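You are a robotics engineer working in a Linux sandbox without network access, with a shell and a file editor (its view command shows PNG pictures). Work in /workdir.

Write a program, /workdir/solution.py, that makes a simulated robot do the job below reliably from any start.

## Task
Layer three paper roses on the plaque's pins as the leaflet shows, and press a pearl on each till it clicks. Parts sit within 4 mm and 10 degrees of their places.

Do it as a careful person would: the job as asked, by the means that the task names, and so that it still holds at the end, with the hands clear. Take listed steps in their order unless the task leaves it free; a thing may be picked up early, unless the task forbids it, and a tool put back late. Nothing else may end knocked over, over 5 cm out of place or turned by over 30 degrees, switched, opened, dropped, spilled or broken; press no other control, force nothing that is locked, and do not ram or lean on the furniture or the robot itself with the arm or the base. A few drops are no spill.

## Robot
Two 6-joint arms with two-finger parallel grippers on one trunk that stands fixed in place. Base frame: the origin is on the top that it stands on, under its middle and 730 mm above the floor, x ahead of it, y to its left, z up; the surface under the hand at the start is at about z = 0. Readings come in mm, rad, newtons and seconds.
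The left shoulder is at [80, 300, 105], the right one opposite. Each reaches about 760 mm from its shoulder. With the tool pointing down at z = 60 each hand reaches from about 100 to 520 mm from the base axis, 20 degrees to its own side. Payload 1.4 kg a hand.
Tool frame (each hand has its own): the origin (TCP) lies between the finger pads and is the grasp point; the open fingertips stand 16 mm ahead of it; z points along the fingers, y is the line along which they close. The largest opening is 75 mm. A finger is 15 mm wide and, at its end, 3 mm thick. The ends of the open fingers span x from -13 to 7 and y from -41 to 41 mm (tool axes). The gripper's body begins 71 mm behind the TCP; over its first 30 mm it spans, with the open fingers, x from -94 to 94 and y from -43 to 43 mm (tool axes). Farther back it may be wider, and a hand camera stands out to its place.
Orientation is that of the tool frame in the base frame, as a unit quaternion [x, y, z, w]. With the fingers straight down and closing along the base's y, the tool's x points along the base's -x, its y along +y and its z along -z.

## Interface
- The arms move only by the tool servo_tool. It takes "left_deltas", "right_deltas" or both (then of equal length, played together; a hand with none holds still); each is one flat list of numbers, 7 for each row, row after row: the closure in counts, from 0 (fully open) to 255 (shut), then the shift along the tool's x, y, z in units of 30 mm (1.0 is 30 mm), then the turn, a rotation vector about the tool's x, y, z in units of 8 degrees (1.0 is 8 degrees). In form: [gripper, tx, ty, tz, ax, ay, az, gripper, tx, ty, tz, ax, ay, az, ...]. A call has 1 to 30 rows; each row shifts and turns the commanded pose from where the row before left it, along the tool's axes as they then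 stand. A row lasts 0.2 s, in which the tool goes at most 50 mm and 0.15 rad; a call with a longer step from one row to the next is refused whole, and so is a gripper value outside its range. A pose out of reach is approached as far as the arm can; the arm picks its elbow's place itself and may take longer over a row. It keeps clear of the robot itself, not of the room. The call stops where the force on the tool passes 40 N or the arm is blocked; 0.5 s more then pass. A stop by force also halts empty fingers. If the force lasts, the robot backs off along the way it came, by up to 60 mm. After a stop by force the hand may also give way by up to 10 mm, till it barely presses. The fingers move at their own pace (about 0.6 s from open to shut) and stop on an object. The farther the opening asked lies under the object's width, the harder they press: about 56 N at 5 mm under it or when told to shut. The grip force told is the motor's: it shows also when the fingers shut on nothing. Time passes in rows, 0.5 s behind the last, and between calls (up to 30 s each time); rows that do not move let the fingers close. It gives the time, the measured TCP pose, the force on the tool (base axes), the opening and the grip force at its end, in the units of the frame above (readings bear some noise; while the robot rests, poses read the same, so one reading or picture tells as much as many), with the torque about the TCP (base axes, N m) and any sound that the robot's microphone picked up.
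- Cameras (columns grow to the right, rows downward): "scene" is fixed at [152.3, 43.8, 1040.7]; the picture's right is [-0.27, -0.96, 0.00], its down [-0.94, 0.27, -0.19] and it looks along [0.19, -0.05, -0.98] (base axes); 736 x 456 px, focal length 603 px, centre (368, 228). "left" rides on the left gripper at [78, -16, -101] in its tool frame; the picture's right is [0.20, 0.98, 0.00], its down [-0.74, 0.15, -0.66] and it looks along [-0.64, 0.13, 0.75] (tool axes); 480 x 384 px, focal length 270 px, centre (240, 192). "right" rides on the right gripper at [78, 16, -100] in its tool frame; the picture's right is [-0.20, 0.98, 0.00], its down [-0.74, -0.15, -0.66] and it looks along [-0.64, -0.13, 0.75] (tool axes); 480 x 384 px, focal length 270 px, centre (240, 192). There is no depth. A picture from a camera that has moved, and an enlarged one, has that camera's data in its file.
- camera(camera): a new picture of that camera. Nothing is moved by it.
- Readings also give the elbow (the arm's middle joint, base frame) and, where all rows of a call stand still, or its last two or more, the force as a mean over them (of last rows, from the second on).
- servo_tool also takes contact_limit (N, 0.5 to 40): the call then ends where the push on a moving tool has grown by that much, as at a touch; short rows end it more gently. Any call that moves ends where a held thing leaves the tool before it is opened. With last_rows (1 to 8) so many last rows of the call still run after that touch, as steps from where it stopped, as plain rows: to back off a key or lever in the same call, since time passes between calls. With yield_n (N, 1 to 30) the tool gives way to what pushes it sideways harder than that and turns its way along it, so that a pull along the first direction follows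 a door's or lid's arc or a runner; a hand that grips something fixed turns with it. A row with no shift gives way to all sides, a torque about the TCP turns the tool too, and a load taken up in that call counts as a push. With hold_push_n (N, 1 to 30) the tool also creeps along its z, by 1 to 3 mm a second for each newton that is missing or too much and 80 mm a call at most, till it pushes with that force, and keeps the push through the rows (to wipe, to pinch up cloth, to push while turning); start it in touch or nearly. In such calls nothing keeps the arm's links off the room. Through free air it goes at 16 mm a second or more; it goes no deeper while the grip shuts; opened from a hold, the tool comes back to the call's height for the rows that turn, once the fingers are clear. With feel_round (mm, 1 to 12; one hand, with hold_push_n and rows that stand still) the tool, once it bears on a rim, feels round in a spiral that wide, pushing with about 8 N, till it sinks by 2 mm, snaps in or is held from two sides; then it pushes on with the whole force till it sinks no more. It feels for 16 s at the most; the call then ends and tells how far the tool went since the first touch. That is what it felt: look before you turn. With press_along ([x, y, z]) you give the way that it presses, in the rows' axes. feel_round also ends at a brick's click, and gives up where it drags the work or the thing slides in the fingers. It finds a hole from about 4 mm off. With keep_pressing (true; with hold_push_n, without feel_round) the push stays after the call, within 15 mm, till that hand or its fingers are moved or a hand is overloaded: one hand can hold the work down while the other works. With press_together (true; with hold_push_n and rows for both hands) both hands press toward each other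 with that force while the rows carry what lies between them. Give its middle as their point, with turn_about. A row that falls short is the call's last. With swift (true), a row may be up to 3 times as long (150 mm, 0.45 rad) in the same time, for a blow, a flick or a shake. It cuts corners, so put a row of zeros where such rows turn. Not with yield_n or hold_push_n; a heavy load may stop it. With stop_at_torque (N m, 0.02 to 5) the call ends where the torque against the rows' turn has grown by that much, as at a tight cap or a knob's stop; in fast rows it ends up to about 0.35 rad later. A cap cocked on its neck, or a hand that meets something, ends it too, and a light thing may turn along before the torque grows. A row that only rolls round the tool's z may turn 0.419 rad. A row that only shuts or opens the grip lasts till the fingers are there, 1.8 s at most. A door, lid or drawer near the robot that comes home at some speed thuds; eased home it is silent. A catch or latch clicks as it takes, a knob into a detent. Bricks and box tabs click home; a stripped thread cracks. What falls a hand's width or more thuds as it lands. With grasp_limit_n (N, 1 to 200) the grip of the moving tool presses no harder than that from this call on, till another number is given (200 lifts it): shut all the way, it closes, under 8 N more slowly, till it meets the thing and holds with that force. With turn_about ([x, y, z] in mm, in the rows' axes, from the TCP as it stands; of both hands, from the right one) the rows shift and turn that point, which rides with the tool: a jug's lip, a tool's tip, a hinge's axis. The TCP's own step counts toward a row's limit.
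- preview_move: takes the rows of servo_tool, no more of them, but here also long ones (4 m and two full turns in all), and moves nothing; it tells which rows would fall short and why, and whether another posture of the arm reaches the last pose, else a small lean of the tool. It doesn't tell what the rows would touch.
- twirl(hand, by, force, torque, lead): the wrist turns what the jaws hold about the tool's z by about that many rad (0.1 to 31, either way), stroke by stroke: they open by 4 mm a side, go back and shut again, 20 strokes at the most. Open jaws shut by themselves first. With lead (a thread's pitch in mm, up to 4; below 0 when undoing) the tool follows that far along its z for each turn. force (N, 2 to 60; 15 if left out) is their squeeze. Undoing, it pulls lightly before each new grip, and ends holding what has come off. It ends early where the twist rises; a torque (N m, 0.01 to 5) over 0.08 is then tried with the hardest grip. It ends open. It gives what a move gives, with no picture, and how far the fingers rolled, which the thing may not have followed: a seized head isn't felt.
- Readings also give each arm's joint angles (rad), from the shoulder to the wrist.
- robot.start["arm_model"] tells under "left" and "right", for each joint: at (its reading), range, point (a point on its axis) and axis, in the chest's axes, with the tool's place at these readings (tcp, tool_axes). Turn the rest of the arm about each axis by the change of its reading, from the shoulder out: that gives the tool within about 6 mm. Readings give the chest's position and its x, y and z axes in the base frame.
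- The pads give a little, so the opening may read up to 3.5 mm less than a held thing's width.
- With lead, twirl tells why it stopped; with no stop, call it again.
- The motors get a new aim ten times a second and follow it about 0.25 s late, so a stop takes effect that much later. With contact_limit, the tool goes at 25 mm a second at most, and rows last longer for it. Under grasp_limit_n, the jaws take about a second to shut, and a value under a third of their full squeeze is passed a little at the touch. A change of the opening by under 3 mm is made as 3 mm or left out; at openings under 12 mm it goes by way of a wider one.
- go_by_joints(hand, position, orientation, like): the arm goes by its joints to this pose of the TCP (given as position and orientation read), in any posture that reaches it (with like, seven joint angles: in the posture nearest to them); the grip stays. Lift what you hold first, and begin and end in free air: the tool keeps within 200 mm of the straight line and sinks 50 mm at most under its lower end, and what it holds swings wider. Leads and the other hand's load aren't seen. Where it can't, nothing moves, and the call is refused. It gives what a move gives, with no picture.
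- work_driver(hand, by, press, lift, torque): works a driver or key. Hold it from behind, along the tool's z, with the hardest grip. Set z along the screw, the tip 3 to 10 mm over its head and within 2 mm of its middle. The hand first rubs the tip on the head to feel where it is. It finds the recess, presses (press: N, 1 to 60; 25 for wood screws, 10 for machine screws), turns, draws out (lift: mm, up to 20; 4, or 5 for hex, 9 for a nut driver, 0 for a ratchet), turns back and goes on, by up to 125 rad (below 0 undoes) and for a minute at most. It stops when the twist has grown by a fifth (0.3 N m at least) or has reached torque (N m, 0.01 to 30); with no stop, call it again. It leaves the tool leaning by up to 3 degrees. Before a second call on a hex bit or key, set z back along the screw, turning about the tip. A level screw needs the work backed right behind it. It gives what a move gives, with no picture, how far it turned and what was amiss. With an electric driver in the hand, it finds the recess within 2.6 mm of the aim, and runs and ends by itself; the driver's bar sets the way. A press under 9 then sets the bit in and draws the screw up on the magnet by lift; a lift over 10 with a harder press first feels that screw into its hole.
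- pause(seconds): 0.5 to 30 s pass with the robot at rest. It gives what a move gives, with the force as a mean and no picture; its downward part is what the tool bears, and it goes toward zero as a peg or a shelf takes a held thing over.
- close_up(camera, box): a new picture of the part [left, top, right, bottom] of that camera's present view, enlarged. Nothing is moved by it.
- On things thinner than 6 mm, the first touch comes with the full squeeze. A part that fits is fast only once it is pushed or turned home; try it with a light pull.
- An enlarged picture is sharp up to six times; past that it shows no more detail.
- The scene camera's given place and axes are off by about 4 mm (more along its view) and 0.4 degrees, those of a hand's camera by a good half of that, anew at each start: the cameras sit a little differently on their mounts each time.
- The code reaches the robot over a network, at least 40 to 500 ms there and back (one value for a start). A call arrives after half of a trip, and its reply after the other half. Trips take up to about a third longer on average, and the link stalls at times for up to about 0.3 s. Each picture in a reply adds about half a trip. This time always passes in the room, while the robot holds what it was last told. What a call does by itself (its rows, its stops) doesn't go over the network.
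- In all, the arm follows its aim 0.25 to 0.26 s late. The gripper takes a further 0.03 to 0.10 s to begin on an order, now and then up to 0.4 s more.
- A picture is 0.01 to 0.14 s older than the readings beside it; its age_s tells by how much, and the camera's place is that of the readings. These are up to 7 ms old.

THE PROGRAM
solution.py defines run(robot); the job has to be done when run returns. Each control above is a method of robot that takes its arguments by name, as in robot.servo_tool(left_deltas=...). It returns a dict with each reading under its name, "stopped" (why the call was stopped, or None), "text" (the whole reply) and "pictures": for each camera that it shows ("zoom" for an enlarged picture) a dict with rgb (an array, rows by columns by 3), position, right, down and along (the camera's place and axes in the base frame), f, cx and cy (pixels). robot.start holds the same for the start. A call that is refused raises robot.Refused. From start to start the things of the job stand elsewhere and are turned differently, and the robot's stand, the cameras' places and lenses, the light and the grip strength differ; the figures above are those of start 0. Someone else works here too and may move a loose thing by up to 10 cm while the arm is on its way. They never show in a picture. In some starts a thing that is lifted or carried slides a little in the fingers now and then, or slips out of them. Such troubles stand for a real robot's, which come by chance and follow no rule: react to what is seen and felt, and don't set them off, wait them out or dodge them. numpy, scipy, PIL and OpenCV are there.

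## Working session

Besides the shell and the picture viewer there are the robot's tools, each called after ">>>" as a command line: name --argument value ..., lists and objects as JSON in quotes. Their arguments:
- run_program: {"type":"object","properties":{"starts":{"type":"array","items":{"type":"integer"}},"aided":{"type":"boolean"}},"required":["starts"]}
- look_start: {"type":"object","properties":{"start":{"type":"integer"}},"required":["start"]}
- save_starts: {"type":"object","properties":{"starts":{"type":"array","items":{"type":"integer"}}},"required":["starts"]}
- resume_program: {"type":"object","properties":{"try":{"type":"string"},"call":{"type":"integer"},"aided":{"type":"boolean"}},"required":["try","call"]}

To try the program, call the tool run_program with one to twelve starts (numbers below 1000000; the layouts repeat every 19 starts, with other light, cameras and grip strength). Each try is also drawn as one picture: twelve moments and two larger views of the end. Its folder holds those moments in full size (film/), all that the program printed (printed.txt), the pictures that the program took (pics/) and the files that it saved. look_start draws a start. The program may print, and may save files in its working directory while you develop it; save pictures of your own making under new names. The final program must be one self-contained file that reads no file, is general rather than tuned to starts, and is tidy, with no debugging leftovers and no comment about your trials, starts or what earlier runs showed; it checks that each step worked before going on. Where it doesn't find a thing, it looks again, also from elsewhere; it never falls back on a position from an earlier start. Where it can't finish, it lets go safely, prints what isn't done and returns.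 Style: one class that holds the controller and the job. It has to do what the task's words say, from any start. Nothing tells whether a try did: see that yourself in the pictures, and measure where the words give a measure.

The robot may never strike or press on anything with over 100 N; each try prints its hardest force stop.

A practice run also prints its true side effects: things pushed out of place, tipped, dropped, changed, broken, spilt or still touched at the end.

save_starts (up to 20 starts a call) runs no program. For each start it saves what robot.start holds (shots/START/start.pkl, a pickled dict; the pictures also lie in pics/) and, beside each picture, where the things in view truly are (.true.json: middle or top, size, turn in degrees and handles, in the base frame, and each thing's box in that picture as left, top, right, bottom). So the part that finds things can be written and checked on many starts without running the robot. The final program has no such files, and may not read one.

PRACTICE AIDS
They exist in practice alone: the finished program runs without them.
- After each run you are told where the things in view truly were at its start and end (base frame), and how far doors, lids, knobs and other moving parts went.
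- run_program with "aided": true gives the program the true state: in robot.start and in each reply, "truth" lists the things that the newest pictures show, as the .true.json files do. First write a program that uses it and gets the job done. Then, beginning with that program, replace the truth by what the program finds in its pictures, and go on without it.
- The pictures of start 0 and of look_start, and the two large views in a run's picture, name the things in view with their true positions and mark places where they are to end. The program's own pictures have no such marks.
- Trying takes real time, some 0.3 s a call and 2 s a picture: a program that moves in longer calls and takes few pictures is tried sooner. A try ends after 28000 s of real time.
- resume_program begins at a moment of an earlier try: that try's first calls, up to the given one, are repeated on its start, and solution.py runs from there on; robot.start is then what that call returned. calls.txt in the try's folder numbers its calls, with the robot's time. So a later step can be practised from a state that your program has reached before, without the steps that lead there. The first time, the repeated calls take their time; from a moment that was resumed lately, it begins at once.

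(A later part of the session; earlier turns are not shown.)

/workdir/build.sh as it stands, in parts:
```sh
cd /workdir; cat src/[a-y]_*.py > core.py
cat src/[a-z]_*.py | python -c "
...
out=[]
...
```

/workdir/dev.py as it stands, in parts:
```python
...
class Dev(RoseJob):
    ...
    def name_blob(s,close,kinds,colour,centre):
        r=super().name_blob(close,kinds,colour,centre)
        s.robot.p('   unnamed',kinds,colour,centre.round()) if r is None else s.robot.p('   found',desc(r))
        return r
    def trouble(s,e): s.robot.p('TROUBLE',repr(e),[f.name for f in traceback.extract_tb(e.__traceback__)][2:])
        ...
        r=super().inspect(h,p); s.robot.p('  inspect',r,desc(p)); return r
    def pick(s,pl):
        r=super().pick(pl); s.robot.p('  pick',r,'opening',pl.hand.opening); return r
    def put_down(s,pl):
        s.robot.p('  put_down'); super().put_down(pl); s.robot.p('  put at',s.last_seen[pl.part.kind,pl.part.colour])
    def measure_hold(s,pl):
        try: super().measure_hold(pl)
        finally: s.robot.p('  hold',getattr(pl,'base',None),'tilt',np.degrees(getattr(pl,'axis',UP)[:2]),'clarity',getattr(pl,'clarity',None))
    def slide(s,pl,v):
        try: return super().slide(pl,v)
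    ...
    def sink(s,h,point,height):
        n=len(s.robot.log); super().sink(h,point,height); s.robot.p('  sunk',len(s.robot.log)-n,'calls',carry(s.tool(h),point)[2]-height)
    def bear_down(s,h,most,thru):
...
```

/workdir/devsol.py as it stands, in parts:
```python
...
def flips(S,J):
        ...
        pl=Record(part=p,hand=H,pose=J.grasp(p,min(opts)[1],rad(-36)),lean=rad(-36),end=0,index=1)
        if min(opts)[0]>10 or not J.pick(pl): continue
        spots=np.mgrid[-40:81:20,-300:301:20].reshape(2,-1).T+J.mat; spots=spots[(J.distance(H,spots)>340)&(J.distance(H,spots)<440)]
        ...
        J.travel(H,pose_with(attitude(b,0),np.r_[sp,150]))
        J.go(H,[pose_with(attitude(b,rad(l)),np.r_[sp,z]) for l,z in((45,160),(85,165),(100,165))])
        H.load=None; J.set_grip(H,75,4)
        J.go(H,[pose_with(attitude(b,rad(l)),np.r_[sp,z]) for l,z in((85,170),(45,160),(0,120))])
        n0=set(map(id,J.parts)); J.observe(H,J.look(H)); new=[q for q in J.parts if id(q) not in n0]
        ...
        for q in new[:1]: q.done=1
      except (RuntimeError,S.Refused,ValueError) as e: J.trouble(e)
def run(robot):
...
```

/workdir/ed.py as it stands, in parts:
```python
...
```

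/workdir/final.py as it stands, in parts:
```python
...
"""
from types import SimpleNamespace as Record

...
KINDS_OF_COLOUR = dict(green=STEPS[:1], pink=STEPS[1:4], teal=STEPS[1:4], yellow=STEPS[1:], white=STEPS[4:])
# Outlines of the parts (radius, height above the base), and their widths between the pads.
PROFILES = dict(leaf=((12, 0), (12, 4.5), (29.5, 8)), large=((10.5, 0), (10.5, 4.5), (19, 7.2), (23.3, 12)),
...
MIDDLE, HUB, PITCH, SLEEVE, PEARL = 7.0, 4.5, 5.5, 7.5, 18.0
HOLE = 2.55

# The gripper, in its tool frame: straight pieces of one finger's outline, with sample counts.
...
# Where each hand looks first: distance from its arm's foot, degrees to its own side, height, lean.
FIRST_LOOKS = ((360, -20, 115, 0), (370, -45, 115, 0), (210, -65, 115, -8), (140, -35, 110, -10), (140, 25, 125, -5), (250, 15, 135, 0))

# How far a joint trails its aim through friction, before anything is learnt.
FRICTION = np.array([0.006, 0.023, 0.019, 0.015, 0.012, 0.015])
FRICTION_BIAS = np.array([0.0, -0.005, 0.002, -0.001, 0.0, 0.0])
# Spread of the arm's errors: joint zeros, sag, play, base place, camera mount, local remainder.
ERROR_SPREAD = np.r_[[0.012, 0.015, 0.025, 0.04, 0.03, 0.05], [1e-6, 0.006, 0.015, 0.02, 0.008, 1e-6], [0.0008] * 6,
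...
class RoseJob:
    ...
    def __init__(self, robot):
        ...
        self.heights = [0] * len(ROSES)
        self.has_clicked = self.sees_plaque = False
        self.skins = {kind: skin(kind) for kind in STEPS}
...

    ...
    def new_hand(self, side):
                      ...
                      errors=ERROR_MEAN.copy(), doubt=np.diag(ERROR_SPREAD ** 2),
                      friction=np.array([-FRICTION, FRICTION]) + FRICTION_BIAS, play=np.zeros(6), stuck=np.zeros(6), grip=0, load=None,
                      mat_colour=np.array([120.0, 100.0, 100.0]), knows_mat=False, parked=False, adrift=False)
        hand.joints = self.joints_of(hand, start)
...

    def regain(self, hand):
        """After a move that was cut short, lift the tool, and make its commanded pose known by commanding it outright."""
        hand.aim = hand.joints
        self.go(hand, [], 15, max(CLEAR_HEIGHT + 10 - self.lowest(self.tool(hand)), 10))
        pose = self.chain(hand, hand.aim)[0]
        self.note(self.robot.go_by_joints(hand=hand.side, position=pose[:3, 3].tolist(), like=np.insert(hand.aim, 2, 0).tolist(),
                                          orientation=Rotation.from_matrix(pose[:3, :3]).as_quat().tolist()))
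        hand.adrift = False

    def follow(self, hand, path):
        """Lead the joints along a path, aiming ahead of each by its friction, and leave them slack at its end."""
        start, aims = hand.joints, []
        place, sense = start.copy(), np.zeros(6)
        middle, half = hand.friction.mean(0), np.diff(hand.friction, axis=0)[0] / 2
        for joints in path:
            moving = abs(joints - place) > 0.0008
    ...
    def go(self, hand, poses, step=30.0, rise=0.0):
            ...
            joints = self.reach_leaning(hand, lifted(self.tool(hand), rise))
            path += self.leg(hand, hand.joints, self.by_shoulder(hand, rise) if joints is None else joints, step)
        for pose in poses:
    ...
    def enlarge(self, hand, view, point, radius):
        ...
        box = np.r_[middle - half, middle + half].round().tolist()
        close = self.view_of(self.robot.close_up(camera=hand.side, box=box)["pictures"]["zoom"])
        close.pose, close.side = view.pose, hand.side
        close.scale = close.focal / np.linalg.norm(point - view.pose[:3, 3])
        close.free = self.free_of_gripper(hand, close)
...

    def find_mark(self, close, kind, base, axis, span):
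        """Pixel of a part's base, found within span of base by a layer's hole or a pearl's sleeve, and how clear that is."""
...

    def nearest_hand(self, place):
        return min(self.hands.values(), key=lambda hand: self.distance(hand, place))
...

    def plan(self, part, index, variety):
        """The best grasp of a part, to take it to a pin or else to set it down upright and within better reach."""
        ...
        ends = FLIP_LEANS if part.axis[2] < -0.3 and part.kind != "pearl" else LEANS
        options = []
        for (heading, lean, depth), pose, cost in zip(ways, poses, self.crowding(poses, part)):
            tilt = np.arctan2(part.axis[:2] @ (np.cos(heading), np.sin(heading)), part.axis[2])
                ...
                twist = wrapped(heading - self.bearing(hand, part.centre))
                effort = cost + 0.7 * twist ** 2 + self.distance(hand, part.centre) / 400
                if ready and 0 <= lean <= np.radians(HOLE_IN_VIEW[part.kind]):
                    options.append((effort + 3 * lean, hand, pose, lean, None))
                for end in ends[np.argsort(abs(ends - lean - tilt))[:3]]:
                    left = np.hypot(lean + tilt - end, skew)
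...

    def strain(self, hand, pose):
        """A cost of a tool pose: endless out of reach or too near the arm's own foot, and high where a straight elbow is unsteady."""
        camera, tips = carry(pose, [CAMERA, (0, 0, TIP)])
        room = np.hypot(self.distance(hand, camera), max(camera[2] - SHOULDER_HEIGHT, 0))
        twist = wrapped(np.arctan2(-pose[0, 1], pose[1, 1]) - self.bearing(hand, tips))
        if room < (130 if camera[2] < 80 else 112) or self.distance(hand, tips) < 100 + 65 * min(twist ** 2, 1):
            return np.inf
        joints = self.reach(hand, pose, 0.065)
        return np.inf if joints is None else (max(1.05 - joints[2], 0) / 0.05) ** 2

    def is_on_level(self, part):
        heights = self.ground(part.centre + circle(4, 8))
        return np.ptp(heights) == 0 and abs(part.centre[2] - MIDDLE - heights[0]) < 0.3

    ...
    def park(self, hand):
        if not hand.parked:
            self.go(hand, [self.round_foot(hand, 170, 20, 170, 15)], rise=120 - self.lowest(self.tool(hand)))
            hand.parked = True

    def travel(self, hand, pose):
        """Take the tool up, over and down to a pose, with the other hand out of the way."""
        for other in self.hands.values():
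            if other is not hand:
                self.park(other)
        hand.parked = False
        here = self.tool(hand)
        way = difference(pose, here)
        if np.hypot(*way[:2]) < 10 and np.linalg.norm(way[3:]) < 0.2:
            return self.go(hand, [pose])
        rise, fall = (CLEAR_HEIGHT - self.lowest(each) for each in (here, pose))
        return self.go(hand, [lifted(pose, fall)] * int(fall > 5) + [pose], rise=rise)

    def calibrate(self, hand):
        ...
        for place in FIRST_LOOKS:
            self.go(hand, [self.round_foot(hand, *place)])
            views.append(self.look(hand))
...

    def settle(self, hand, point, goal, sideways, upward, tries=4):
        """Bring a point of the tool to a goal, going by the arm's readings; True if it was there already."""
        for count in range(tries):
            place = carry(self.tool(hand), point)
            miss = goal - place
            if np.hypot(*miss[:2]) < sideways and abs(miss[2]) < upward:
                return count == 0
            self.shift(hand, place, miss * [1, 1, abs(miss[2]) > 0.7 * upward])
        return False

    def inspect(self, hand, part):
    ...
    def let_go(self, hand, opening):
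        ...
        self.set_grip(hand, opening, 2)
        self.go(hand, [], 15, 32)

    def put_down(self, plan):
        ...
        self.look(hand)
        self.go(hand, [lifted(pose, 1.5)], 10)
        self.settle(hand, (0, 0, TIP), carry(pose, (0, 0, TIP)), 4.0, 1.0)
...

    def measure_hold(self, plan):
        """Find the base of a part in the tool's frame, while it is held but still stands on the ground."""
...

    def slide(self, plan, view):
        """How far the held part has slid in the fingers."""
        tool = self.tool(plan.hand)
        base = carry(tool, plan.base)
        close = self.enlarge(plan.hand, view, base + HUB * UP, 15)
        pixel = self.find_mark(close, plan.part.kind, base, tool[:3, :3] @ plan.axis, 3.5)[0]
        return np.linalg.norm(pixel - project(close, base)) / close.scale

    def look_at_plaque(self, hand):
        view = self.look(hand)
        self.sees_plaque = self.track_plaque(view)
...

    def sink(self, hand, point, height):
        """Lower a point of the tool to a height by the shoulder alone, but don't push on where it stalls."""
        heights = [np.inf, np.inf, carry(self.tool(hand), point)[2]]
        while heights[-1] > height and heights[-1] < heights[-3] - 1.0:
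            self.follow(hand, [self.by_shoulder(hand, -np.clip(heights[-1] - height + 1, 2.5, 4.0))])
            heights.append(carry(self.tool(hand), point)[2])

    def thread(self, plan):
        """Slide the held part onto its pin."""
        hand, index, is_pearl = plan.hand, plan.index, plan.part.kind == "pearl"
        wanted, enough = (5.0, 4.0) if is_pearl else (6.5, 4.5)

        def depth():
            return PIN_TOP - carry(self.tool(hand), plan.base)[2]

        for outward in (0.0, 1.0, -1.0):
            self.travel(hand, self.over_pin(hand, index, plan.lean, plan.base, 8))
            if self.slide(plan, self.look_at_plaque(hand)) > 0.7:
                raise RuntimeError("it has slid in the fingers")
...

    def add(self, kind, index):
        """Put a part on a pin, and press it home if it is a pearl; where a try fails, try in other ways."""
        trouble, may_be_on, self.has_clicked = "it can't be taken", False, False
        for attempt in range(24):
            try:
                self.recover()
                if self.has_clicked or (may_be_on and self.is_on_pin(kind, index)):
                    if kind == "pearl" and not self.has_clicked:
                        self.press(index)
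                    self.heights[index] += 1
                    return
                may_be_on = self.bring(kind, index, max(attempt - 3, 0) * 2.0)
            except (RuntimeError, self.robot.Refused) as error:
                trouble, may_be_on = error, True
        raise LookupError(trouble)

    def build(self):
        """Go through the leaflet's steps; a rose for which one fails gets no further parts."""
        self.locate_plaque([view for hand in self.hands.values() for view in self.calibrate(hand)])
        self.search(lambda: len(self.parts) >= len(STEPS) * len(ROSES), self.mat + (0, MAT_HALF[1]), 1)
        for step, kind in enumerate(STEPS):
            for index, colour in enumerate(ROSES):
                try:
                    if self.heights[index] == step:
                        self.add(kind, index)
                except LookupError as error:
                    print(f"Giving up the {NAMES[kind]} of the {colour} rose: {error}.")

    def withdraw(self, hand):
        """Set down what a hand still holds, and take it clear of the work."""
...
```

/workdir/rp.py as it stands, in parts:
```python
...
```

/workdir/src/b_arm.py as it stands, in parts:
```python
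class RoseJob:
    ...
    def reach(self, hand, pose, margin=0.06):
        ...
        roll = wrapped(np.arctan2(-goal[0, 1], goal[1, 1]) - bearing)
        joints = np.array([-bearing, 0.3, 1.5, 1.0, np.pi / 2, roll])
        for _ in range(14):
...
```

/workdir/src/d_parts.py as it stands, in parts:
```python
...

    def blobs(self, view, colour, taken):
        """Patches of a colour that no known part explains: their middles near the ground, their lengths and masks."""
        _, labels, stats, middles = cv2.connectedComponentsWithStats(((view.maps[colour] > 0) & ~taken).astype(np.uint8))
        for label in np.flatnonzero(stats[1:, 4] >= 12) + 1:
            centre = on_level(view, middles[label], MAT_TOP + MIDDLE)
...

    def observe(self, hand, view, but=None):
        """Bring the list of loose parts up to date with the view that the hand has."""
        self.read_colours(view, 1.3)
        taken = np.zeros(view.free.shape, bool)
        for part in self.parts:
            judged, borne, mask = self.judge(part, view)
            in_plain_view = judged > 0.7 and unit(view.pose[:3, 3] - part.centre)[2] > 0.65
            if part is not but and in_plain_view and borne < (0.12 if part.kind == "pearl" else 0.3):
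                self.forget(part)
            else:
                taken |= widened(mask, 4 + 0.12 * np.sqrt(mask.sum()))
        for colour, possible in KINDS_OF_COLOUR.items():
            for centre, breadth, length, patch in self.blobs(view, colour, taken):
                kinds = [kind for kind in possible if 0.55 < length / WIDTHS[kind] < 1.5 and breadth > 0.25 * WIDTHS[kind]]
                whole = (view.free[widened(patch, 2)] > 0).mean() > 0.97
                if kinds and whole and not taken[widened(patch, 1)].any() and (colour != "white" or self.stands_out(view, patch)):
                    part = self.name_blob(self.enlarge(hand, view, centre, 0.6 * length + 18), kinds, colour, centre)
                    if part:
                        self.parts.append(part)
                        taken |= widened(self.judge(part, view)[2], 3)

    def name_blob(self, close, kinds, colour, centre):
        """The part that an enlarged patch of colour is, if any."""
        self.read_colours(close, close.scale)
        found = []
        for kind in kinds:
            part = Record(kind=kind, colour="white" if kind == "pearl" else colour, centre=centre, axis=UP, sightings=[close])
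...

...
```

```bash
cd /workdir && cp final.py solution.py && mkdir -p tmp/src021 && cp src/* tmp/src021/ && cat > /tmp/e1.py <<'E'
import sys; sys.path.insert(0,'/workdir')
from ed import *
# ---- arm
method('b_arm.py','regain','''
    def regain(self, hand):
        """After a move that was cut short, lift the tool, and make its commanded pose known by commanding it outright."""
        for swing in (0.0, 0.15, 0.15, 0.3):
            hand.aim = hand.joints
            aside = hand.joints - np.eye(6)[0] * swing * np.sign(hand.joints[0])
            higher = self.above(hand, aside, max(CLEAR_HEIGHT + 10 - self.lowest(self.tool(hand)), 10))
            with suppress(RuntimeError):
                self.pass_through(hand, [aside, higher] if swing else [higher], 15)
                break
        pose = self.chain(hand, hand.aim)[0]
        self.note(self.robot.go_by_joints(hand=hand.side, position=pose[:3, 3].tolist(), like=np.insert(hand.aim, 2, 0).tolist(),
                                          orientation=Rotation.from_matrix(pose[:3, :3]).as_quat().tolist()))
        hand.adrift = False
''')
method('b_arm.py','go','''
    def pass_through(self, hand, stops, step):
        path = [hand.joints]
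        for joints in stops:
            path += self.leg(hand, path[-1], joints, step)
        self.follow(hand, path[1:])

    def above(self, hand, joints, rise):
        """Joint angles with the tool higher than at these: straight up, or else by the shoulder alone."""
        higher = self.reach_leaning(hand, lifted(self.tool(hand, joints), rise))
        return joints + np.eye(6)[1] * rise / self.chain(hand, joints)[1][2, 1] if higher is None else higher

    def go(self, hand, pose, step=30.0, rise=0.0, fall=0.0):
        """Take the tool straight to a true pose, but for a rise at the start and a fall at the end."""
        end = self.reach_leaning(hand, pose)
        if end is None:
            raise RuntimeError("a pose is out of reach")
        stops = [self.above(hand, joints, height) for joints, height in ((hand.joints, rise), (end, fall)) if height > 5]
        self.pass_through(hand, stops + [end], step)
''')
method('b_arm.py','by_shoulder','''
    def sink(self, hand, point, height):
        """Lower a point of the tool to a height by the shoulder alone; on a pin, push with a few newtons at most."""
        lever = -self.levers(hand, carry(self.tool(hand), point))[2, 1]
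        aim, friction, hand.play[1] = hand.aim.copy(), hand.friction[1, 1], 1
        aim[1] = hand.joints[1] + friction
        for _ in range(14):
            now, lag = carry(self.tool(hand), point)[2], aim[1] - hand.joints[1]
            if now > PIN_TOP + 1:
                friction = min(lag, 2 * FRICTION[1])
            step = min(now - height + 0.5, 3.0, (friction + GENTLE_PUSH * lever / SHOULDER_STIFFNESS - lag) * lever)
            if step < 0.5:
                break
            aim[1] += step / lever
            self.play_aims(hand, [aim] * 2)
        aim[1] = hand.joints[1] + hand.friction[:, 1].mean()
        self.play_aims(hand, [aim] * 2)
''')
sub('a_head.py','from types import','from contextlib import suppress\nfrom types import')
sub('a_head.py','''# Spread of the arm's errors''','''# The most that a part is pushed onto its pin with (N), and the shoulder's stiffness (N mm per rad).
GENTLE_PUSH, SHOULDER_STIFFNESS = 4.5, 80000.0
# Spread of the arm's errors''')
sub('a_head.py','''(250, 15, 135, 0))
''','''(250, 15, 135, 0))
PARKING = (170, 50, 170, 15)
# Ways to look the table over: the shift of the grid of looks, and their height.
SEARCHES = (((0, 0), 110), ((-60, 80), 140), ((10, -50), 105), ((-30, 30), 125))
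''')
sub('a_head.py','''# Outlines of the parts (radius''','''# Outlines of the parts (radius''')
sub('b_arm.py','self.has_clicked = self.sees_plaque = False','self.has_clicked = self.may_be_on_pin = self.sees_plaque = False') if 'self.has_clicked = self.sees_plaque = False' in open('/workdir/src/b_arm.py').read() else sub('a_head.py','self.has_clicked = self.sees_plaque = False','self.has_clicked = self.may_be_on_pin = self.sees_plaque = False')
sub('b_arm.py','''grip=0, load=None,
                      mat_colour''','''
                      grip=0, load=None, middle=0.0, mat_colour''')
sub('b_arm.py','stuck=np.zeros(6), \n','stuck=np.zeros(6),\n')
# ---- seeing
method('c_see.py','look','''
    def hand_view(self, hand, picture):
        """A picture from the hand, with the camera's pose; the joint readings are brought up to its time."""
        view = self.view_of(picture)
        pose, jacobian = self.chain(hand, hand.joints)
        hand.joints = hand.joints + np.linalg.solve(jacobian, difference(view.pose @ inverse(hand.told_mount), pose))
        view.pose, view.side = self.camera(hand)[0], hand.side
        return view

    def look(self, hand):
        view = self.hand_view(hand, self.robot.camera(camera=hand.side)["pictures"][hand.side])
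        self.locate(hand, view)
        return view
''')
sub('c_see.py','''        close = self.view_of(self.robot.close_up(camera=hand.side, box=box)["pictures"]["zoom"])
        close.pose, close.side = view.pose, hand.side
''','''        close = self.hand_view(hand, self.robot.close_up(camera=hand.side, box=box)["pictures"]["zoom"])
''')
method('d_hole.py','find_mark','''
    def find_mark(self, close, kind, base, axis):
        """Pixel of a part's base, found near base by the rims of a layer's hole or a pearl's sleeve, and how clear they are."""
        spokes = circle(1) @ standing(axis).T
        sight = close.pose[:3, 3] - base
        slant = sight / (sight @ axis) - axis
        if kind == "pearl":
            radius, height, upper = PROFILES[kind][0][0], SLEEVE, spokes @ unit(slant) > 0.4
            lower = upper
        else:
            radius, height, upper = HOLE, HUB, np.ones(len(spokes), bool)
            lower = np.linalg.norm(HOLE * spokes + HUB * slant, axis=1) < HOLE - 0.3
        points = base + np.vstack([radius * spokes[lower], radius * spokes[upper] + height * axis])
        pixels, normals = outline(close, points, np.cross(axis, np.vstack([spokes[lower], spokes[upper]])))
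        gradients = slopes(close, 1.3)
        best, usual = np.zeros(2), None
        for width, step in ((3.5 * close.scale, 1.0), (1.5, 0.1)):
            shifts = best + np.mgrid[-width:width + 0.01:step, -width:width + 0.01:step].reshape(2, -1).T
            score = np.sqrt(edge_strength(gradients, pixels + shifts[:, None], normals)).mean(1)
            best, usual = shifts[score.argmax()], usual or np.median(score)
        return project(close, base) + best, score.max() / usual
''')
method('d_parts.py','observe','''
    def observe(self, hand, view, but=None):
        """Bring the list of loose parts up to date with the view that the hand has."""
        self.read_colours(view, 1.3)
        for part in self.parts:
            judged, borne, _ = self.judge(part, view)
            in_plain_view = judged > 0.7 and unit(view.pose[:3, 3] - part.centre)[2] > 0.65
            if part is not but and in_plain_view and borne < (0.12 if part.kind == "pearl" else 0.3):
                self.forget(part)
        for colour, possible in KINDS_OF_COLOUR.items():
            for centre, breadth, length, patch in self.blobs(view, colour):
                kinds = [kind for kind in possible if 0.55 < length / WIDTHS[kind] < 1.5 and breadth > 0.25 * WIDTHS[kind]]
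                whole = (view.free[widened(patch, 2)] > 0).mean() > 0.97
                if kinds and whole and (colour != "white" or self.stands_out(view, patch)):
                    self.name_blob(self.enlarge(hand, view, centre, 0.6 * length + 18), kinds, colour, centre)

    def read_close(self, close, but=None):
        """Read the colours of an enlarged view, leaving out the other known parts that it shows."""
        self.read_colours(close, close.scale)
        for part in self.parts:
            _, borne, mask = self.judge(part, close)
            if part is not but and borne > 0.85:
                close.maps[part.colour] *= ~mask
''')
method('d_parts.py','name_blob','''
    def name_blob(self, close, kinds, colour, centre):
        """List the part that an enlarged patch of colour is, if any, in place of an older sighting of it."""
        self.read_close(close)
        found = []
        for kind in kinds:
            part = Record(kind=kind, colour="white" if kind == "pearl" else colour, centre=centre, axis=UP, sightings=[close])
            self.fit_part(part)
            if self.is_borne_out(part, close):
                found.append(part)
        if found:
            part = max(found, key=lambda part: part.score)
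            self.parts = [part] + [each for each in self.parts if (each.kind, each.colour) != (part.kind, part.colour)
                                   or np.linalg.norm(each.centre - part.centre) > 0.6 * WIDTHS[part.kind]]
''')
sub('d_parts.py','''    def blobs(self, view, colour, taken):
        """Patches of a colour that no known part explains: their middles near the ground, their lengths and masks."""
        _, labels, stats, middles = cv2.connectedComponentsWithStats(((view.maps[colour] > 0) & ~taken).astype(np.uint8))
''','''    def blobs(self, view, colour):
        """Patches of a colour that no known part explains: their middles near the ground, breadths, lengths and masks."""
        unexplained = view.maps[colour] > 0
        for part in self.parts:
            mask = self.judge(part, view)[2]
            is_alike = colour == part.colour or (colour, part.kind) == ("yellow", "pearl")
            if mask.any():
                unexplained &= ~widened(mask, 4 + 0.12 * np.sqrt(mask.sum()) if is_alike else 2)
        _, labels, stats, middles = cv2.connectedComponentsWithStats(unexplained.astype(np.uint8))
''')
# ---- planning
sub('e_plan.py','''                effort = cost + 0.7 * twist ** 2 + self.distance(hand, part.centre) / 400
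''','''                effort = cost + 0.7 * twist ** 2 + self.distance(hand, part.centre) / 400
                effort += sum(10 * np.exp((np.trace(pose[:3, :3].T @ miss.pose[:3, :3]) - 3) / 0.15)
                              for miss in misses if miss.hand is hand)
''')
sub('e_plan.py','''        options = []
''','''        options, misses = [], self.misses_at(part)
''')
sub('e_plan.py','''    def plan(self, part''','''    def misses_at(self, part):
        """The plans that have failed on a part where it lies."""
        return [plan for plan in self.misses if np.linalg.norm(plan.part.centre - part.centre) < 15]

    def plan(self, part''')
method('e_plan.py','strain','''
    def strain(self, hand, pose):
        """A cost of a tool pose: endless out of reach or too near an arm's foot, and high where a straight elbow is unsteady."""
        camera, tips = carry(pose, [CAMERA, (0, 0, TIP)])
        room = np.hypot(self.distance(hand, camera), max(camera[2] - SHOULDER_HEIGHT, 0))
        twist = wrapped(np.arctan2(-pose[0, 1], pose[1, 1]) - self.bearing(hand, tips))
        if room < (130 if camera[2] < 80 else 112) or self.distance(hand, tips) < 100 + 65 * min(twist ** 2, 1):
            return np.inf
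        joints = self.reach(hand, pose, 0.065)
        if joints is None or self.distance(self.other(hand), carry(pose, self.gripper_points(0))).min() < 70:
            return np.inf
        return (max(1.05 - joints[2], 0) / 0.05) ** 2
''')
sub('e_plan.py','''    def nearest_hand(''','''    def other(self, hand):
        return self.hands[SIDES[1 - SIDES.index(hand.side)]]

    def nearest_hand(''')
# ---- looking round
sub('f_round.py','self.go(hand, [self.round_foot(hand, 170, 20, 170, 15)], rise','self.go(hand, self.round_foot(hand, *PARKING), rise')
method('f_round.py','travel','''
    def travel(self, hand, pose):
        """Take the tool up, over and down to a pose, with the other hand out of the way."""
        self.park(self.other(hand))
        hand.parked = False
        here = self.tool(hand)
        way = difference(pose, here)
        if np.hypot(*way[:2]) < 10 and np.linalg.norm(way[3:]) < 0.2:
            self.go(hand, pose)
        else:
            self.go(hand, pose, rise=CLEAR_HEIGHT - self.lowest(here), fall=CLEAR_HEIGHT - self.lowest(pose))
''')
sub('f_round.py','self.go(hand, [self.round_foot(hand, *place)])','self.go(hand, self.round_foot(hand, *place))')
method('f_round.py','search','''
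    def search(self, is_found, near, offset, height):
        """Look the table over, from near a place outward, till something is found."""
        last = np.asarray(near[:2])
        places = [last, *(np.mgrid[-170:151:160, -400:401:160].reshape(2, -1).T + self.mat + offset)]
        while places and not is_found():
            hand = self.nearest_hand(last)
            cost = [np.linalg.norm(each - last) + np.linalg.norm(each - near[:2]) + 150 * (self.nearest_hand(each) is not hand)
                    for each in places]
            last = places.pop(int(np.argmin(cost)))
            self.observe(*self.look_at(last, height))
''')
# ---- holding
method('g_hold.py','settle','''
    def settle(self, hand, point, goal, sideways, upward, tries=4):
        """Bring a point of the tool to a goal, going by the arm's readings."""
        for _ in range(tries):
            place = carry(self.tool(hand), point)
            miss = goal - place
            if np.hypot(*miss[:2]) < sideways and abs(miss[2]) < upward:
                break
            self.shift(hand, place, miss * [1, 1, abs(miss[2]) > 0.7 * upward])
''')
sub('g_hold.py','        self.read_colours(close, close.scale)\n        part.sightings','        self.read_close(close, part)\n        part.sightings')
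method('g_hold.py','pick','''
    def approach(self, plan):
        """Lower the open fingers round a part; False if a close look shows that it lies otherwise than planned for."""
        hand, part, before = plan.hand, plan.part, plan.part.centre
        self.travel(hand, lifted(plan.pose, 32))
        self.set_grip(hand, WIDTHS[part.kind] + SPARE_OPENING)
        if not self.inspect(hand, part):
            return False
        plan.pose = nudged(plan.pose, np.r_[part.centre - before, 0, 0, 0])
        self.go(hand, lifted(plan.pose, 1.5), 10)
        self.settle(hand, (0, 0, TIP), carry(plan.pose, (0, 0, TIP)), 1.3, 1.2)
        return True

    def grip(self, plan):
        hand, kind = plan.hand, plan.part.kind
        self.forget(plan.part)
        self.set_grip(hand, 0, 8, grasp_limit_n=SQUEEZE[kind])
        if not -4 < hand.opening - WIDTHS[kind] < (5 if kind == "pearl" else 2):
            self.let_go(hand, WIDTHS[kind] + SPARE_OPENING)
            raise RuntimeError("the fingers have missed it")
        plan.pose, plan.width, hand.load = self.tool(hand), hand.opening, plan

    def mark(self, plan, base):
        """Where a look shows the base of an upright part, near base and on its level."""
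        close = self.enlarge(plan.hand, self.look(plan.hand), base + HUB * UP, 15)
        pixel, clarity = self.find_mark(close, plan.part.kind, base, UP)
        plan.clarity = clarity  # DEV
        if clarity < 1.3:
            raise RuntimeError("its middle can't be made out")
        return on_level(close, pixel, base[2])

    def centre_on(self, plan, base, middle):
        """By eye, shift the open fingers till an upright part's base lies at this y of the tool. Gives the base."""
        base = self.mark(plan, base)
        for _ in range(3):
            point = carry(inverse(self.tool(plan.hand)), base)
            if abs(point[1] - middle) < 0.4:
                break
            self.settle(plan.hand, (point[0], middle, point[2]), base, 0.3, 2.0)
            base = self.mark(plan, base)
        return base

    def grip_upright(self, plan):
        """Grip a part so evenly that it doesn't tip, and find its base and its axis in the tool's frame."""
        hand, part = plan.hand, plan.part
        before, middle = part.centre - MIDDLE * UP, hand.middle
        for tolerance in (1.0, 1.2, 1.5, 2.0):
            before = self.centre_on(plan, before, middle)
            self.grip(plan)
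            after, tool = self.mark(plan, before), self.tool(hand)
            sight = self.camera(hand)[0][:3, 3] - after
            across = unit(tool[:3, 1] * (1, 1, 0))
            rise, push = np.linalg.solve(np.c_[-sight / sight[2], across][:2], (after - before)[:2])
            rise = np.clip(rise, 0, 0.3 + 0.8 * abs(push)) * (part.kind != "pearl")
            axis = unit(UP - across * np.sign(push) * rise / TIPPING_LEVER)
            plan.base = carry(inverse(tool), after + rise * sight / sight[2] + HUB * (UP - axis))
            plan.axis, middle = axis @ tool[:3, :3], carry(inverse(tool), before)[1] + 0.55 * push
            self.held_info(plan, before, rise, push)  # DEV
            if rise < tolerance and abs(plan.base[1]) < 2.5:
                hand.middle += 0.5 * (plan.base[1] - hand.middle)
                return
            hand.load = None
            self.set_grip(hand, WIDTHS[part.kind] + 8, 8)
        raise RuntimeError("it doesn't sit straight in the fingers")
''')
sub('a_head.py','HOLE = 2.55\n','''# The radius of a layer's hole, and how far it rises for each rad that the layer tips.
HOLE, TIPPING_LEVER = 2.55, 14.0
''')
sub('g_hold.py','        self.go(hand, [], 15, 32)','        self.pass_through(hand, [self.above(hand, hand.joints, 32)], 15)')
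sub('g_hold.py','self.go(hand, [lifted(pose, 1.5)], 10)','self.go(hand, lifted(pose, 1.5), 10)')
method('g_hold.py','measure_hold','@@')
sub('g_hold.py','@@\n\n','')
method('g_hold.py','sink','@@')
sub('g_hold.py','@@\n\n','')
method('g_hold.py','slide','''
    def slide(self, plan, view):
        """How far the held part has slid in the fingers."""
        close = self.enlarge(plan.hand, view, carry(self.tool(plan.hand), plan.base) + HUB * UP, 15)
        tool = self.tool(plan.hand)
        base = carry(tool, plan.base)
        pixel = self.find_mark(close, plan.part.kind, base, tool[:3, :3] @ plan.axis)[0]
        plan.slid = (pixel - project(close, base)) / close.scale  # DEV
        return np.linalg.norm(pixel - project(close, base)) / close.scale
''')
sub('g_hold.py','(6.5, 4.5)','(5.0, 3.3)')
sub('g_hold.py','wanted, enough = (5.0, 4.0) if is_pearl else (5.0, 3.3)','''wanted, enough = 5.0, 4.0 if is_pearl else 3.3
        rotation = attitude(self.bearing(hand, self.pin(index)), plan.lean)
        rotation = standing(rotation @ plan.axis).T @ rotation''')
sub('g_hold.py','''(0.0, 1.0, -1.0):
            self.travel(hand, self.over_pin(hand, index, plan.lean, plan.base, 8))
''','''(0.0, 1.0):
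            self.travel(hand, pose_with(rotation, self.pin(index) + 8 * UP, plan.base))
''')
# ---- job
method('h_job.py','bring','''
    def choose(self, kind, index, search):
        """The handiest part for a step of a rose, searched for if none is known; None if none is found."""
        colour = dict(leaf="green", pearl="white").get(kind, ROSES[index])
        server = self.nearest_hand(self.pin(index))

        def candidates():
            return [part for part in self.parts if (part.kind, part.colour) == (kind, colour)]

        def effort(part):
            return self.distance(server, part.centre) - 150 * (part.axis[2] == 1) + 200 * len(self.misses_at(part))

        self.search(candidates, self.last_seen.get((kind, colour), self.pin(index)), *search)
        return min(candidates(), key=effort, default=None)

    def bring(self, plan):
        """Carry out a plan: leave the part on its pin, or set it down upright for the next plan."""
        if not self.approach(plan):
            return
        if plan.end is None:
            self.grip_upright(plan)
            self.last_seen[plan.part.kind, plan.part.colour], self.may_be_on_pin = self.pin(plan.index), True
            self.thread(plan)
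            self.let_go(plan.hand, WIDTHS[plan.part.kind] + 8)
        else:
            self.grip(plan)
            self.put_down(plan)
''')
method('h_job.py','add','''
    def add(self, kind, index):
        """Put a part on a pin, and press it home if it is a pearl; where a try fails, try in other ways."""
        self.has_clicked = self.may_be_on_pin = False
        trouble, searches = "it can't be taken", list(SEARCHES)
        for attempt in range(24):
            plan = None
            try:
                self.recover()
                if self.has_clicked or (self.may_be_on_pin and self.is_on_pin(kind, index)):
                    if kind == "pearl" and not self.has_clicked:
                        self.press(index)
                    self.heights[index] += 1
                    return
                if not searches:
                    break
                part = self.choose(kind, index, searches[0])
                self.may_be_on_pin = part is None
                if part is None:
                    trouble, searches = "it is nowhere to be seen", searches[1:]
                else:
                    plan = self.plan(part, index, max(attempt - 3, 0) * 2.0)
                    self.bring(plan)
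            except (RuntimeError, self.robot.Refused) as error:
                trouble = error
                self.misses += [plan] if plan else []
                self.trouble(error)  # DEV
        raise LookupError(trouble)
''')
sub('h_job.py','self.mat + (0, MAT_HALF[1]), 1)','self.mat + (0, MAT_HALF[1]), *SEARCHES[0])')
E
python /tmp/e1.py && sh build.sh && python -c "import core, final" && grep -n "over_pin\|self.go(" src/*.py
```

```text
src/e_plan.py:69:    def over_pin(self, hand, index, lean, base, gap):
src/e_plan.py:111:                    strains[putting] = self.strain(hand, self.over_pin(hand, index, lean, (0, 0, TIP + 6), 4))
src/f_round.py:12:            self.go(hand, self.round_foot(hand, *PARKING), rise=120 - self.lowest(self.tool(hand)))
src/f_round.py:22:            self.go(hand, pose)
src/f_round.py:24:            self.go(hand, pose, rise=CLEAR_HEIGHT - self.lowest(here), fall=CLEAR_HEIGHT - self.lowest(pose))
src/f_round.py:32:            self.go(hand, self.round_foot(hand, *place))
src/g_hold.py:40:        self.go(hand, lifted(plan.pose, 1.5), 10)
src/g_hold.py:111:        self.go(hand, lifted(pose, 1.5), 10)
src/g_hold.py:174:        self.travel(hand, self.over_pin(hand, index, 0, (0, 0, TIP), 36))
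src/g_hold.py:201:            self.travel(hand, self.over_pin(hand, index, 0, tips, top + 7))
```

```bash
cd /workdir && cat > /tmp/e2.py <<'E'
s=open('/workdir/dev.py').read()
def rep(a,b):
    global s
    assert s.count(a)==1,a; s=s.replace(a,b)
rep('''        r=super().name_blob(close,kinds,colour,centre)
        s.robot.p('   unnamed',kinds,colour,centre.round()) if r is None else s.robot.p('   found',desc(r))
        return r''','''        old=list(s.parts); super().name_blob(close,kinds,colour,centre); new=[p for p in s.parts if not any(p is q for q in old)]
        s.robot.p('   unnamed',kinds,colour,centre.round()) if not new else s.robot.p('   found',desc(new[0]),'REPLACES' if len(old)==len(s.parts) else '')''')
rep('''    def pick(s,pl):
        r=super().pick(pl); s.robot.p('  pick',r,'opening',pl.hand.opening); return r
''','''    def grip(s,pl):
        try: super().grip(pl)
        finally: s.robot.p('  grip opening',pl.hand.opening)
''')
rep('''    def measure_hold(s,pl):
        try: super().measure_hold(pl)
        finally: s.robot.p('  hold',getattr(pl,'base',None),'tilt',np.degrees(getattr(pl,'axis',UP)[:2]),'clarity',getattr(pl,'clarity',None))
''','''    def centre_on(s,pl,base,middle):
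        n=len(s.robot.log); r=super().centre_on(pl,base,middle); s.robot.p('  centred',len(s.robot.log)-n,'calls; aim',middle,'at',carry(inverse(s.tool(pl.hand)),r),'moved',(r-base)[:2],'clarity',pl.clarity); return r
    def held_info(s,pl,before,rise,push):
        s.robot.p('  hold',pl.base,'rise',rise,'push',push,'clarity',pl.clarity)
''')
rep("s.robot.p('  sunk',len(s.robot.log)-n,'calls',carry(s.tool(h),point)[2]-height)","s.robot.p('  sunk',len(s.robot.log)-n,'calls',carry(s.tool(h),point)[2]-height,'r',s.distance(h,s.tool(h)[:3,3]))")
open('/workdir/dev.py','w').write(s)
s=open('/workdir/devsol.py').read()
rep("if min(opts)[0]>10 or not J.pick(pl): continue","if min(opts)[0]>10 or not J.approach(pl): continue\n        J.grip(pl)")
rep("J.go(H,[pose_with(attitude(b,rad(l)),np.r_[sp,z]) for l,z in((45,160),(85,165),(100,165))])","J.pass_through(H,[J.reach_leaning(H,pose_with(attitude(b,rad(l)),np.r_[sp,z])) for l,z in((45,160),(85,165),(100,165))],30)")
rep("J.go(H,[pose_with(attitude(b,rad(l)),np.r_[sp,z]) for l,z in((85,170),(45,160),(0,120))])","J.pass_through(H,[J.reach_leaning(H,pose_with(attitude(b,rad(l)),np.r_[sp,z])) for l,z in((85,170),(45,160),(0,120))],30)")
rep("S.Refused,ValueError)","S.Refused,ValueError,TypeError)")
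open('/workdir/devsol.py','w').write(s)
E
python /tmp/e2.py && cat lm.py | head -20; cat > t70.py <<'E'
from rp import *
log=load('019_start13') if 'load' in globals() else None
class Rb: start=log[0][2]
J=RoseJob(Rb); H=J.hands['left']
print(J.levers(H,J.tool(H)[:3,3]))
for h in J.hands.values():
    print(J.reach(h,J.round_foot(h,*PARKING)), h.limits.T)
# planner on the awkward part of start 13
J.mat=np.array([390.,-110]); J.plaque=np.array([339.8,-109.8,0]); J.heights=[1,1,1]
for c in ([149.7,-218.2,7],[150,-180,7],[170,-300,7],[150,0,7],[150,-120,7]):
  J.misses=[]
  for kind in ('large',):
    p=Record(kind=kind,colour='pink',centre=np.array(c,float),axis=UP,sightings=[]); J.parts=[p]
    for k in range(4):
        try:
            pl=J.plan(p,0,0); print(c,pdesc(J,pl)); J.misses.append(pl)
        except RuntimeError as e: print(c,e); break
E
python t70.py
```

```text
import sys,pickle,numpy as np,cv2,glob,os
def tile(ims,cols,w,out='tmp/a.png'):
    ims=[cv2.resize(i,(w,int(w*.8)),interpolation=cv2.INTER_AREA if i.shape[1]>w else cv2.INTER_CUBIC) for i in ims]
    while len(ims)%cols: ims.append(0*ims[0])
    cv2.imwrite(out,np.vstack([np.hstack(ims[k:k+cols]) for k in range(0,len(ims),cols)])[...,::-1])
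class Pic(dict):
    def __getitem__(s,k):
        if k=='rgb' and 'jpg' in s: return np.ascontiguousarray(cv2.imdecode(np.frombuffer(s['jpg'],np.uint8),1)[...,::-1])
        return dict.__getitem__(s,k)
def load(run):
    d=sorted(glob.glob(f'/workdir/runs/{run}*'),key=len)[0]
    if os.path.exists(d+'/log.pkl'): return pickle.load(open(d+'/log.pkl','rb'))
    log=[]; f=open(d+'/log.stream','rb')
    while 1:
        try: e=pickle.load(f)
        except Exception: break
        e[2]['pictures']={k:Pic(v) for k,v in e[2]['pictures'].items()}; log.append(e)
    return log
def lab(im,t): im=np.ascontiguousarray((255*(im/255)**.8).astype('u1')); cv2.putText(im,str(t),(4,18),0,.6,(255,255,0),2); return im
def pic(log,i): return list(log[int(i)][2]['pictures'].values())[0]['rgb']
[[  -6.7     8.61 -230.43 -239.89    1.66    0.25]
 [-337.99   -0.09    2.34    2.43  166.23  -44.04]
 [   0.   -318.04 -205.93   46.08   -3.27    0.69]]
[-0.87 -0.43  1.9   1.41  1.57  0.  ] [[-2.58 -1.54  0.03 -1.54  0.03 -2.06]
 [ 3.02  2.06  3.05  1.54  3.11  2.06]]
[-0.87 -0.43  1.9   1.41  1.57  0.  ] [[-2.58 -1.54  0.03 -1.54  0.03 -2.06]
 [ 3.02  2.06  3.05  1.54  3.11  2.06]]
[149.7, -218.2, 7] left head -60 (bear -80 r 526) lean 20 end None crowd 0.0
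[149.7, -218.2, 7] right head 70 (bear 42 r 121) lean -28 end -28 crowd 0.0
[149.7, -218.2, 7] right head 20 (bear 42 r 121) lean -32 end -32 crowd 0.0
[149.7, -218.2, 7] left head -120 (bear -80 r 526) lean 32 end 32 crowd 0.0
[150, -180, 7] left head -70 (bear -79 r 488) lean 16 end None crowd 0.0
[150, -180, 7] left head -120 (bear -79 r 488) lean 16 end None crowd 0.0
[150, -180, 7] left head -30 (bear -79 r 488) lean 16 end None crowd 0.0
[150, -180, 7] left head -150 (bear -79 r 488) lean 20 end None crowd 0.0
[170, -300, 7] right head -0 (bear 0 r 110) lean -36 end -36 crowd 0.0
[170, -300, 7] right head 10 (bear 0 r 110) lean -36 end -36 crowd 0.0
[170, -300, 7] right head -10 (bear 0 r 110) lean -36 end -36 crowd 0.0
[170, -300, 7] right head 10 (bear 0 r 110) lean -36 end -36 crowd 0.0
[150, 0, 7] right head 70 (bear 73 r 313) lean 0 end None crowd 0.0
[150, 0, 7] right head 20 (bear 73 r 313) lean 0 end None crowd 0.0
[150, 0, 7] left head -70 (bear -73 r 313) lean 12 end None crowd 0.0
[150, 0, 7] left head -120 (bear -73 r 313) lean 12 end None crowd 0.0
[150, -120, 7] right head 60 (bear 63 r 201) lean 0 end None crowd 0.0
[150, -120, 7] right head 10 (bear 63 r 201) lean 0 end None crowd 0.0
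[150, -120, 7] left head -80 (bear -78 r 430) lean 12 end None crowd 0.0
[150, -120, 7] right head 90 (bear 63 r 201) lean 0 end None crowd 0.0
```

```bash
cd /workdir && cat > t71.py <<'E'
from rp import *
log=load('019_start13')
class Rb: start=log[0][2]
J=RoseJob(Rb)
for h in J.hands.values(): print(h.side,h.axes.round(2).tolist(),h.zero)
L,R=J.hands.values()
rng=np.random.default_rng(0); n=[0,0,0,0]
M=np.diag([1,-1,1,1.])
for k in range(1500):
    b=rng.uniform(-1.5,1.2); r=rng.uniform(110,540); tw=rng.uniform(-2,2); lean=rng.uniform(-.7,.7); z=rng.uniform(10,150)
    pl=pose_with(attitude(b+tw,lean),np.r_[J.foot(L)+r*np.array([np.cos(b),np.sin(b)]),z])
    pr=pose_with(attitude(-b-tw,lean),np.r_[J.foot(R)+r*np.array([np.cos(b),-np.sin(b)]),z])
    a,c=J.reach(L,pl),J.reach(R,pr)
    n[(a is None)+2*(c is None)]+=1
    if (a is None)!=(c is None) and sum(n[1:3])<12: print(np.round([b,r,tw,lean,z],2),a,c)
print(n)
E
python t71.py
```

```text
left [[0.0, 0.0, -1.0], [0.01, 1.0, 0.0], [0.01, 1.0, 0.0], [0.01, 1.0, 0.0], [1.0, -0.01, -0.01], [0.01, 0.02, 1.0]] [0.01 0.44 1.34 1.38 1.55 0.02]
right [[0.0, 0.0, 1.0], [-0.01, 1.0, 0.0], [-0.01, 1.0, 0.0], [-0.01, 1.0, 0.0], [-1.0, -0.01, 0.02], [-0.02, 0.01, -1.0]] [ 0.01  0.45  1.29  1.42  1.56 -0.01]
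[  0.22 226.01  -1.84  -0.68 123.86] [ 0.43 -0.03  2.08  1.39  2.19 -1.09] None
[ -1.42 163.44   0.68   0.21  96.15] [ 1.4  -0.45  2.21  1.22  1.7   0.65] None
[  0.63 212.93   1.51  -0.62  57.06] [-1.19  0.19  2.11  1.25  1.08  0.84] None
[ -0.41 195.36  -1.64   0.11  51.82] [ 0.53 -0.28  2.28  1.14  1.46 -1.52] None
[  0.31 195.79   1.77  -0.19  24.77] [-0.71 -0.21  2.4   0.99  1.39  1.37] None
[  0.48 415.79   1.73  -0.54 112.06] [-0.8   0.61  1.21  1.42  1.04  1.39] None
[ -0.04 300.38   1.72  -0.64 112.48] [-0.43  0.25  1.79  1.34  0.96  1.18] None
[ -1.47 266.97  -1.69   0.21  48.34] [ 1.49  0.01  2.04  1.12  1.36 -1.67] None
[ -1.02 276.87  -1.75   0.32  22.29] [ 0.97  0.11  2.05  1.06  1.26 -1.81] None
[  0.66 248.58   1.19  -0.38  60.72] [-0.99  0.25  1.87  1.29  1.28  0.81] None
[ -0.37 342.81  -1.55  -0.13  10.04] [ 0.57  0.38  1.8   0.99  1.7  -1.35] None
[620, 0, 289, 591]
```

```bash
cd /workdir && python - <<'E'
from ed import *
sub('b_arm.py','joints = np.array([-bearing, 0.3, 1.5, 1.0, np.pi / 2, roll])','joints = np.array([bearing * hand.axes[0, 2], 0.3, 1.5, 1.0, np.pi / 2, roll * hand.axes[5, 2]])') if '[-bearing' in open('src/b_arm.py').read() else sub('a_head.py','[-bearing, 0.3','[xx')
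E
sh build.sh; python t71.py | tail -8; python t70.py | tail -20; cat t62.py
```

```text
left [[0.0, 0.0, -1.0], [0.01, 1.0, 0.0], [0.01, 1.0, 0.0], [0.01, 1.0, 0.0], [1.0, -0.01, -0.01], [0.01, 0.02, 1.0]] [0.01 0.44 1.34 1.38 1.55 0.02]
right [[0.0, 0.0, 1.0], [-0.01, 1.0, 0.0], [-0.01, 1.0, 0.0], [-0.01, 1.0, 0.0], [-1.0, -0.01, 0.02], [-0.02, 0.01, -1.0]] [ 0.01  0.45  1.29  1.42  1.56 -0.01]
[909, 0, 0, 591]
[149.7, -218.2, 7] left head -60 (bear -80 r 526) lean 20 end None crowd 0.0
[149.7, -218.2, 7] right head 70 (bear 42 r 121) lean -28 end -28 crowd 0.0
[149.7, -218.2, 7] right head 20 (bear 42 r 121) lean -32 end -32 crowd 0.0
[149.7, -218.2, 7] left head -120 (bear -80 r 526) lean 32 end 32 crowd 0.0
[150, -180, 7] right head 100 (bear 53 r 150) lean 0 end None crowd 0.0
[150, -180, 7] left head -70 (bear -79 r 488) lean 16 end None crowd 0.0
[150, -180, 7] left head -120 (bear -79 r 488) lean 16 end None crowd 0.0
[150, -180, 7] left head -30 (bear -79 r 488) lean 16 end None crowd 0.0
[170, -300, 7] right head -0 (bear 0 r 110) lean -36 end -36 crowd 0.0
[170, -300, 7] right head 10 (bear 0 r 110) lean -36 end -36 crowd 0.0
[170, -300, 7] right head -10 (bear 0 r 110) lean -36 end -36 crowd 0.0
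[170, -300, 7] right head 10 (bear 0 r 110) lean -36 end -36 crowd 0.0
[150, 0, 7] right head 70 (bear 73 r 313) lean 0 end None crowd 0.0
[150, 0, 7] right head 120 (bear 73 r 313) lean 0 end None crowd 0.0
[150, 0, 7] right head 20 (bear 73 r 313) lean 0 end None crowd 0.0
[150, 0, 7] left head -70 (bear -73 r 313) lean 12 end None crowd 0.0
[150, -120, 7] right head 60 (bear 63 r 201) lean 0 end None crowd 0.0
[150, -120, 7] right head 110 (bear 63 r 201) lean 0 end None crowd 0.0
[150, -120, 7] right head 10 (bear 63 r 201) lean 0 end None crowd 0.0
[150, -120, 7] left head -80 (bear -78 r 430) lean 12 end None crowd 0.0
from rp import *
ims=[]
for a in sys.argv[2:]:
    run,cs=a.split(':'); L=load(run)
    for c in cs.split(','):
        c=int(c); J,v=getview(L,c); im=v.rgb.copy()
        base=v.point-HUB*UP
        for z,col in ((HUB,(255,255,0)),(0,(0,255,255))):
            for p in project(v,base+circle(HOLE,16)+z*UP): cv2.circle(im,tuple(p.round().astype(int)),1,col,-1)
        idx=L[c][1]['tag'][1]
        if v.why!='measure_hold':
            for p in project(v,J.pin(idx)+circle(.9,8)): cv2.circle(im,tuple(p.round().astype(int)),1,(255,0,0),-1)
        ims.append(lab(cv2.resize(im[96:288,120:360],(480,384),interpolation=cv2.INTER_CUBIC),f'{run[9:]}:{c} {v.why}'))
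tile(ims,int(sys.argv[1]),1600//int(sys.argv[1]))
```

```bash
cd /workdir && cat > t72.py <<'E'
from rp import *
import importlib.util
src=open('tmp/src021/d_hole.py').read()
ns=dict(globals()); exec('class Old:\n'+src,ns); old=ns['Old']()
rows=[]
for d in sorted(glob.glob('runs/019_*')):
    L=load(d[5:])
    for c,e in enumerate(L):
        w=e[1].get('view')
        if w and w.get('why') in('measure_hold','slide') and w['load']:
            J,v=getview(L,c); base=v.point-HUB*UP
            a,ca=old.find_mark(v,w['load'],base,UP,3.5); b,cb=J.find_mark(v,w['load'],base,UP)
            rows.append((d[5:],c,w['why'],w['load'],(a-project(v,base))/v.scale,(b-project(v,base))/v.scale,ca,cb))
print(len(rows),'clarity old/new',np.percentile([r[6] for r in rows if r[3]!='pearl'],[0,2,10,50]),np.percentile([r[7] for r in rows if r[3]!='pearl'],[0,2,10,50]),np.percentile([r[7] for r in rows if r[3]=='pearl'],[0,2,10,50]))
dd=np.array([r[5]-r[4] for r in rows]); print(np.median(dd,0),np.percentile(abs(dd),[50,90,99],axis=0))
for r in rows:
    if np.linalg.norm(r[5]-r[4])>.3 or r[7]<1.5: print(*r[:6],round(r[6],2),round(r[7],2))
E
python t72.py
```

```text
473 clarity old/new [1.61 1.88 2.15 2.75] [1.56 1.84 2.09 2.66] [1.81 1.83 2.03 2.93]
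[0. 0.] [[0.   0.01]
 [0.03 0.05]
 [0.2  2.51]]
019_start15 543 slide small [0.02 0.1 ] [ 0.27 -0.09] 2.84 2.34
019_start16 471 slide medium [-0.23  0.59] [ 0.12 -0.18] 2.02 2.39
019_start6 241 slide large [-3.23  2.1 ] [1.11 3.6 ] 2.03 2.0
019_start6 244 slide large [1.04 2.26] [1.5  2.72] 2.05 1.91
019_start901 615 slide large [-0.22  3.62] [-0.56  3.62] 3.21 2.97
019_start901 917 slide small [-0.06 -2.69] [ 0.09 -0.14] 2.56 2.5
019_start901 941 slide small [-0.03 -2.62] [ 0.01 -0.1 ] 2.66 2.57
019_start901 965 slide small [-0.01 -2.69] [-0.03 -0.11] 2.4 2.44
019_start901 989 slide small [ 0.01 -2.66] [ 0.04 -0.12] 2.5 2.53
019_start901 1012 slide small [-0.01 -2.64] [-0.03 -0.1 ] 2.34 2.55
019_start901 1043 slide small [ 0.01 -2.64] [ 0.02 -0.14] 2.43 2.27
```

```bash
cd /workdir && cp devsol.py solution.py
```

```text
(no output)
```

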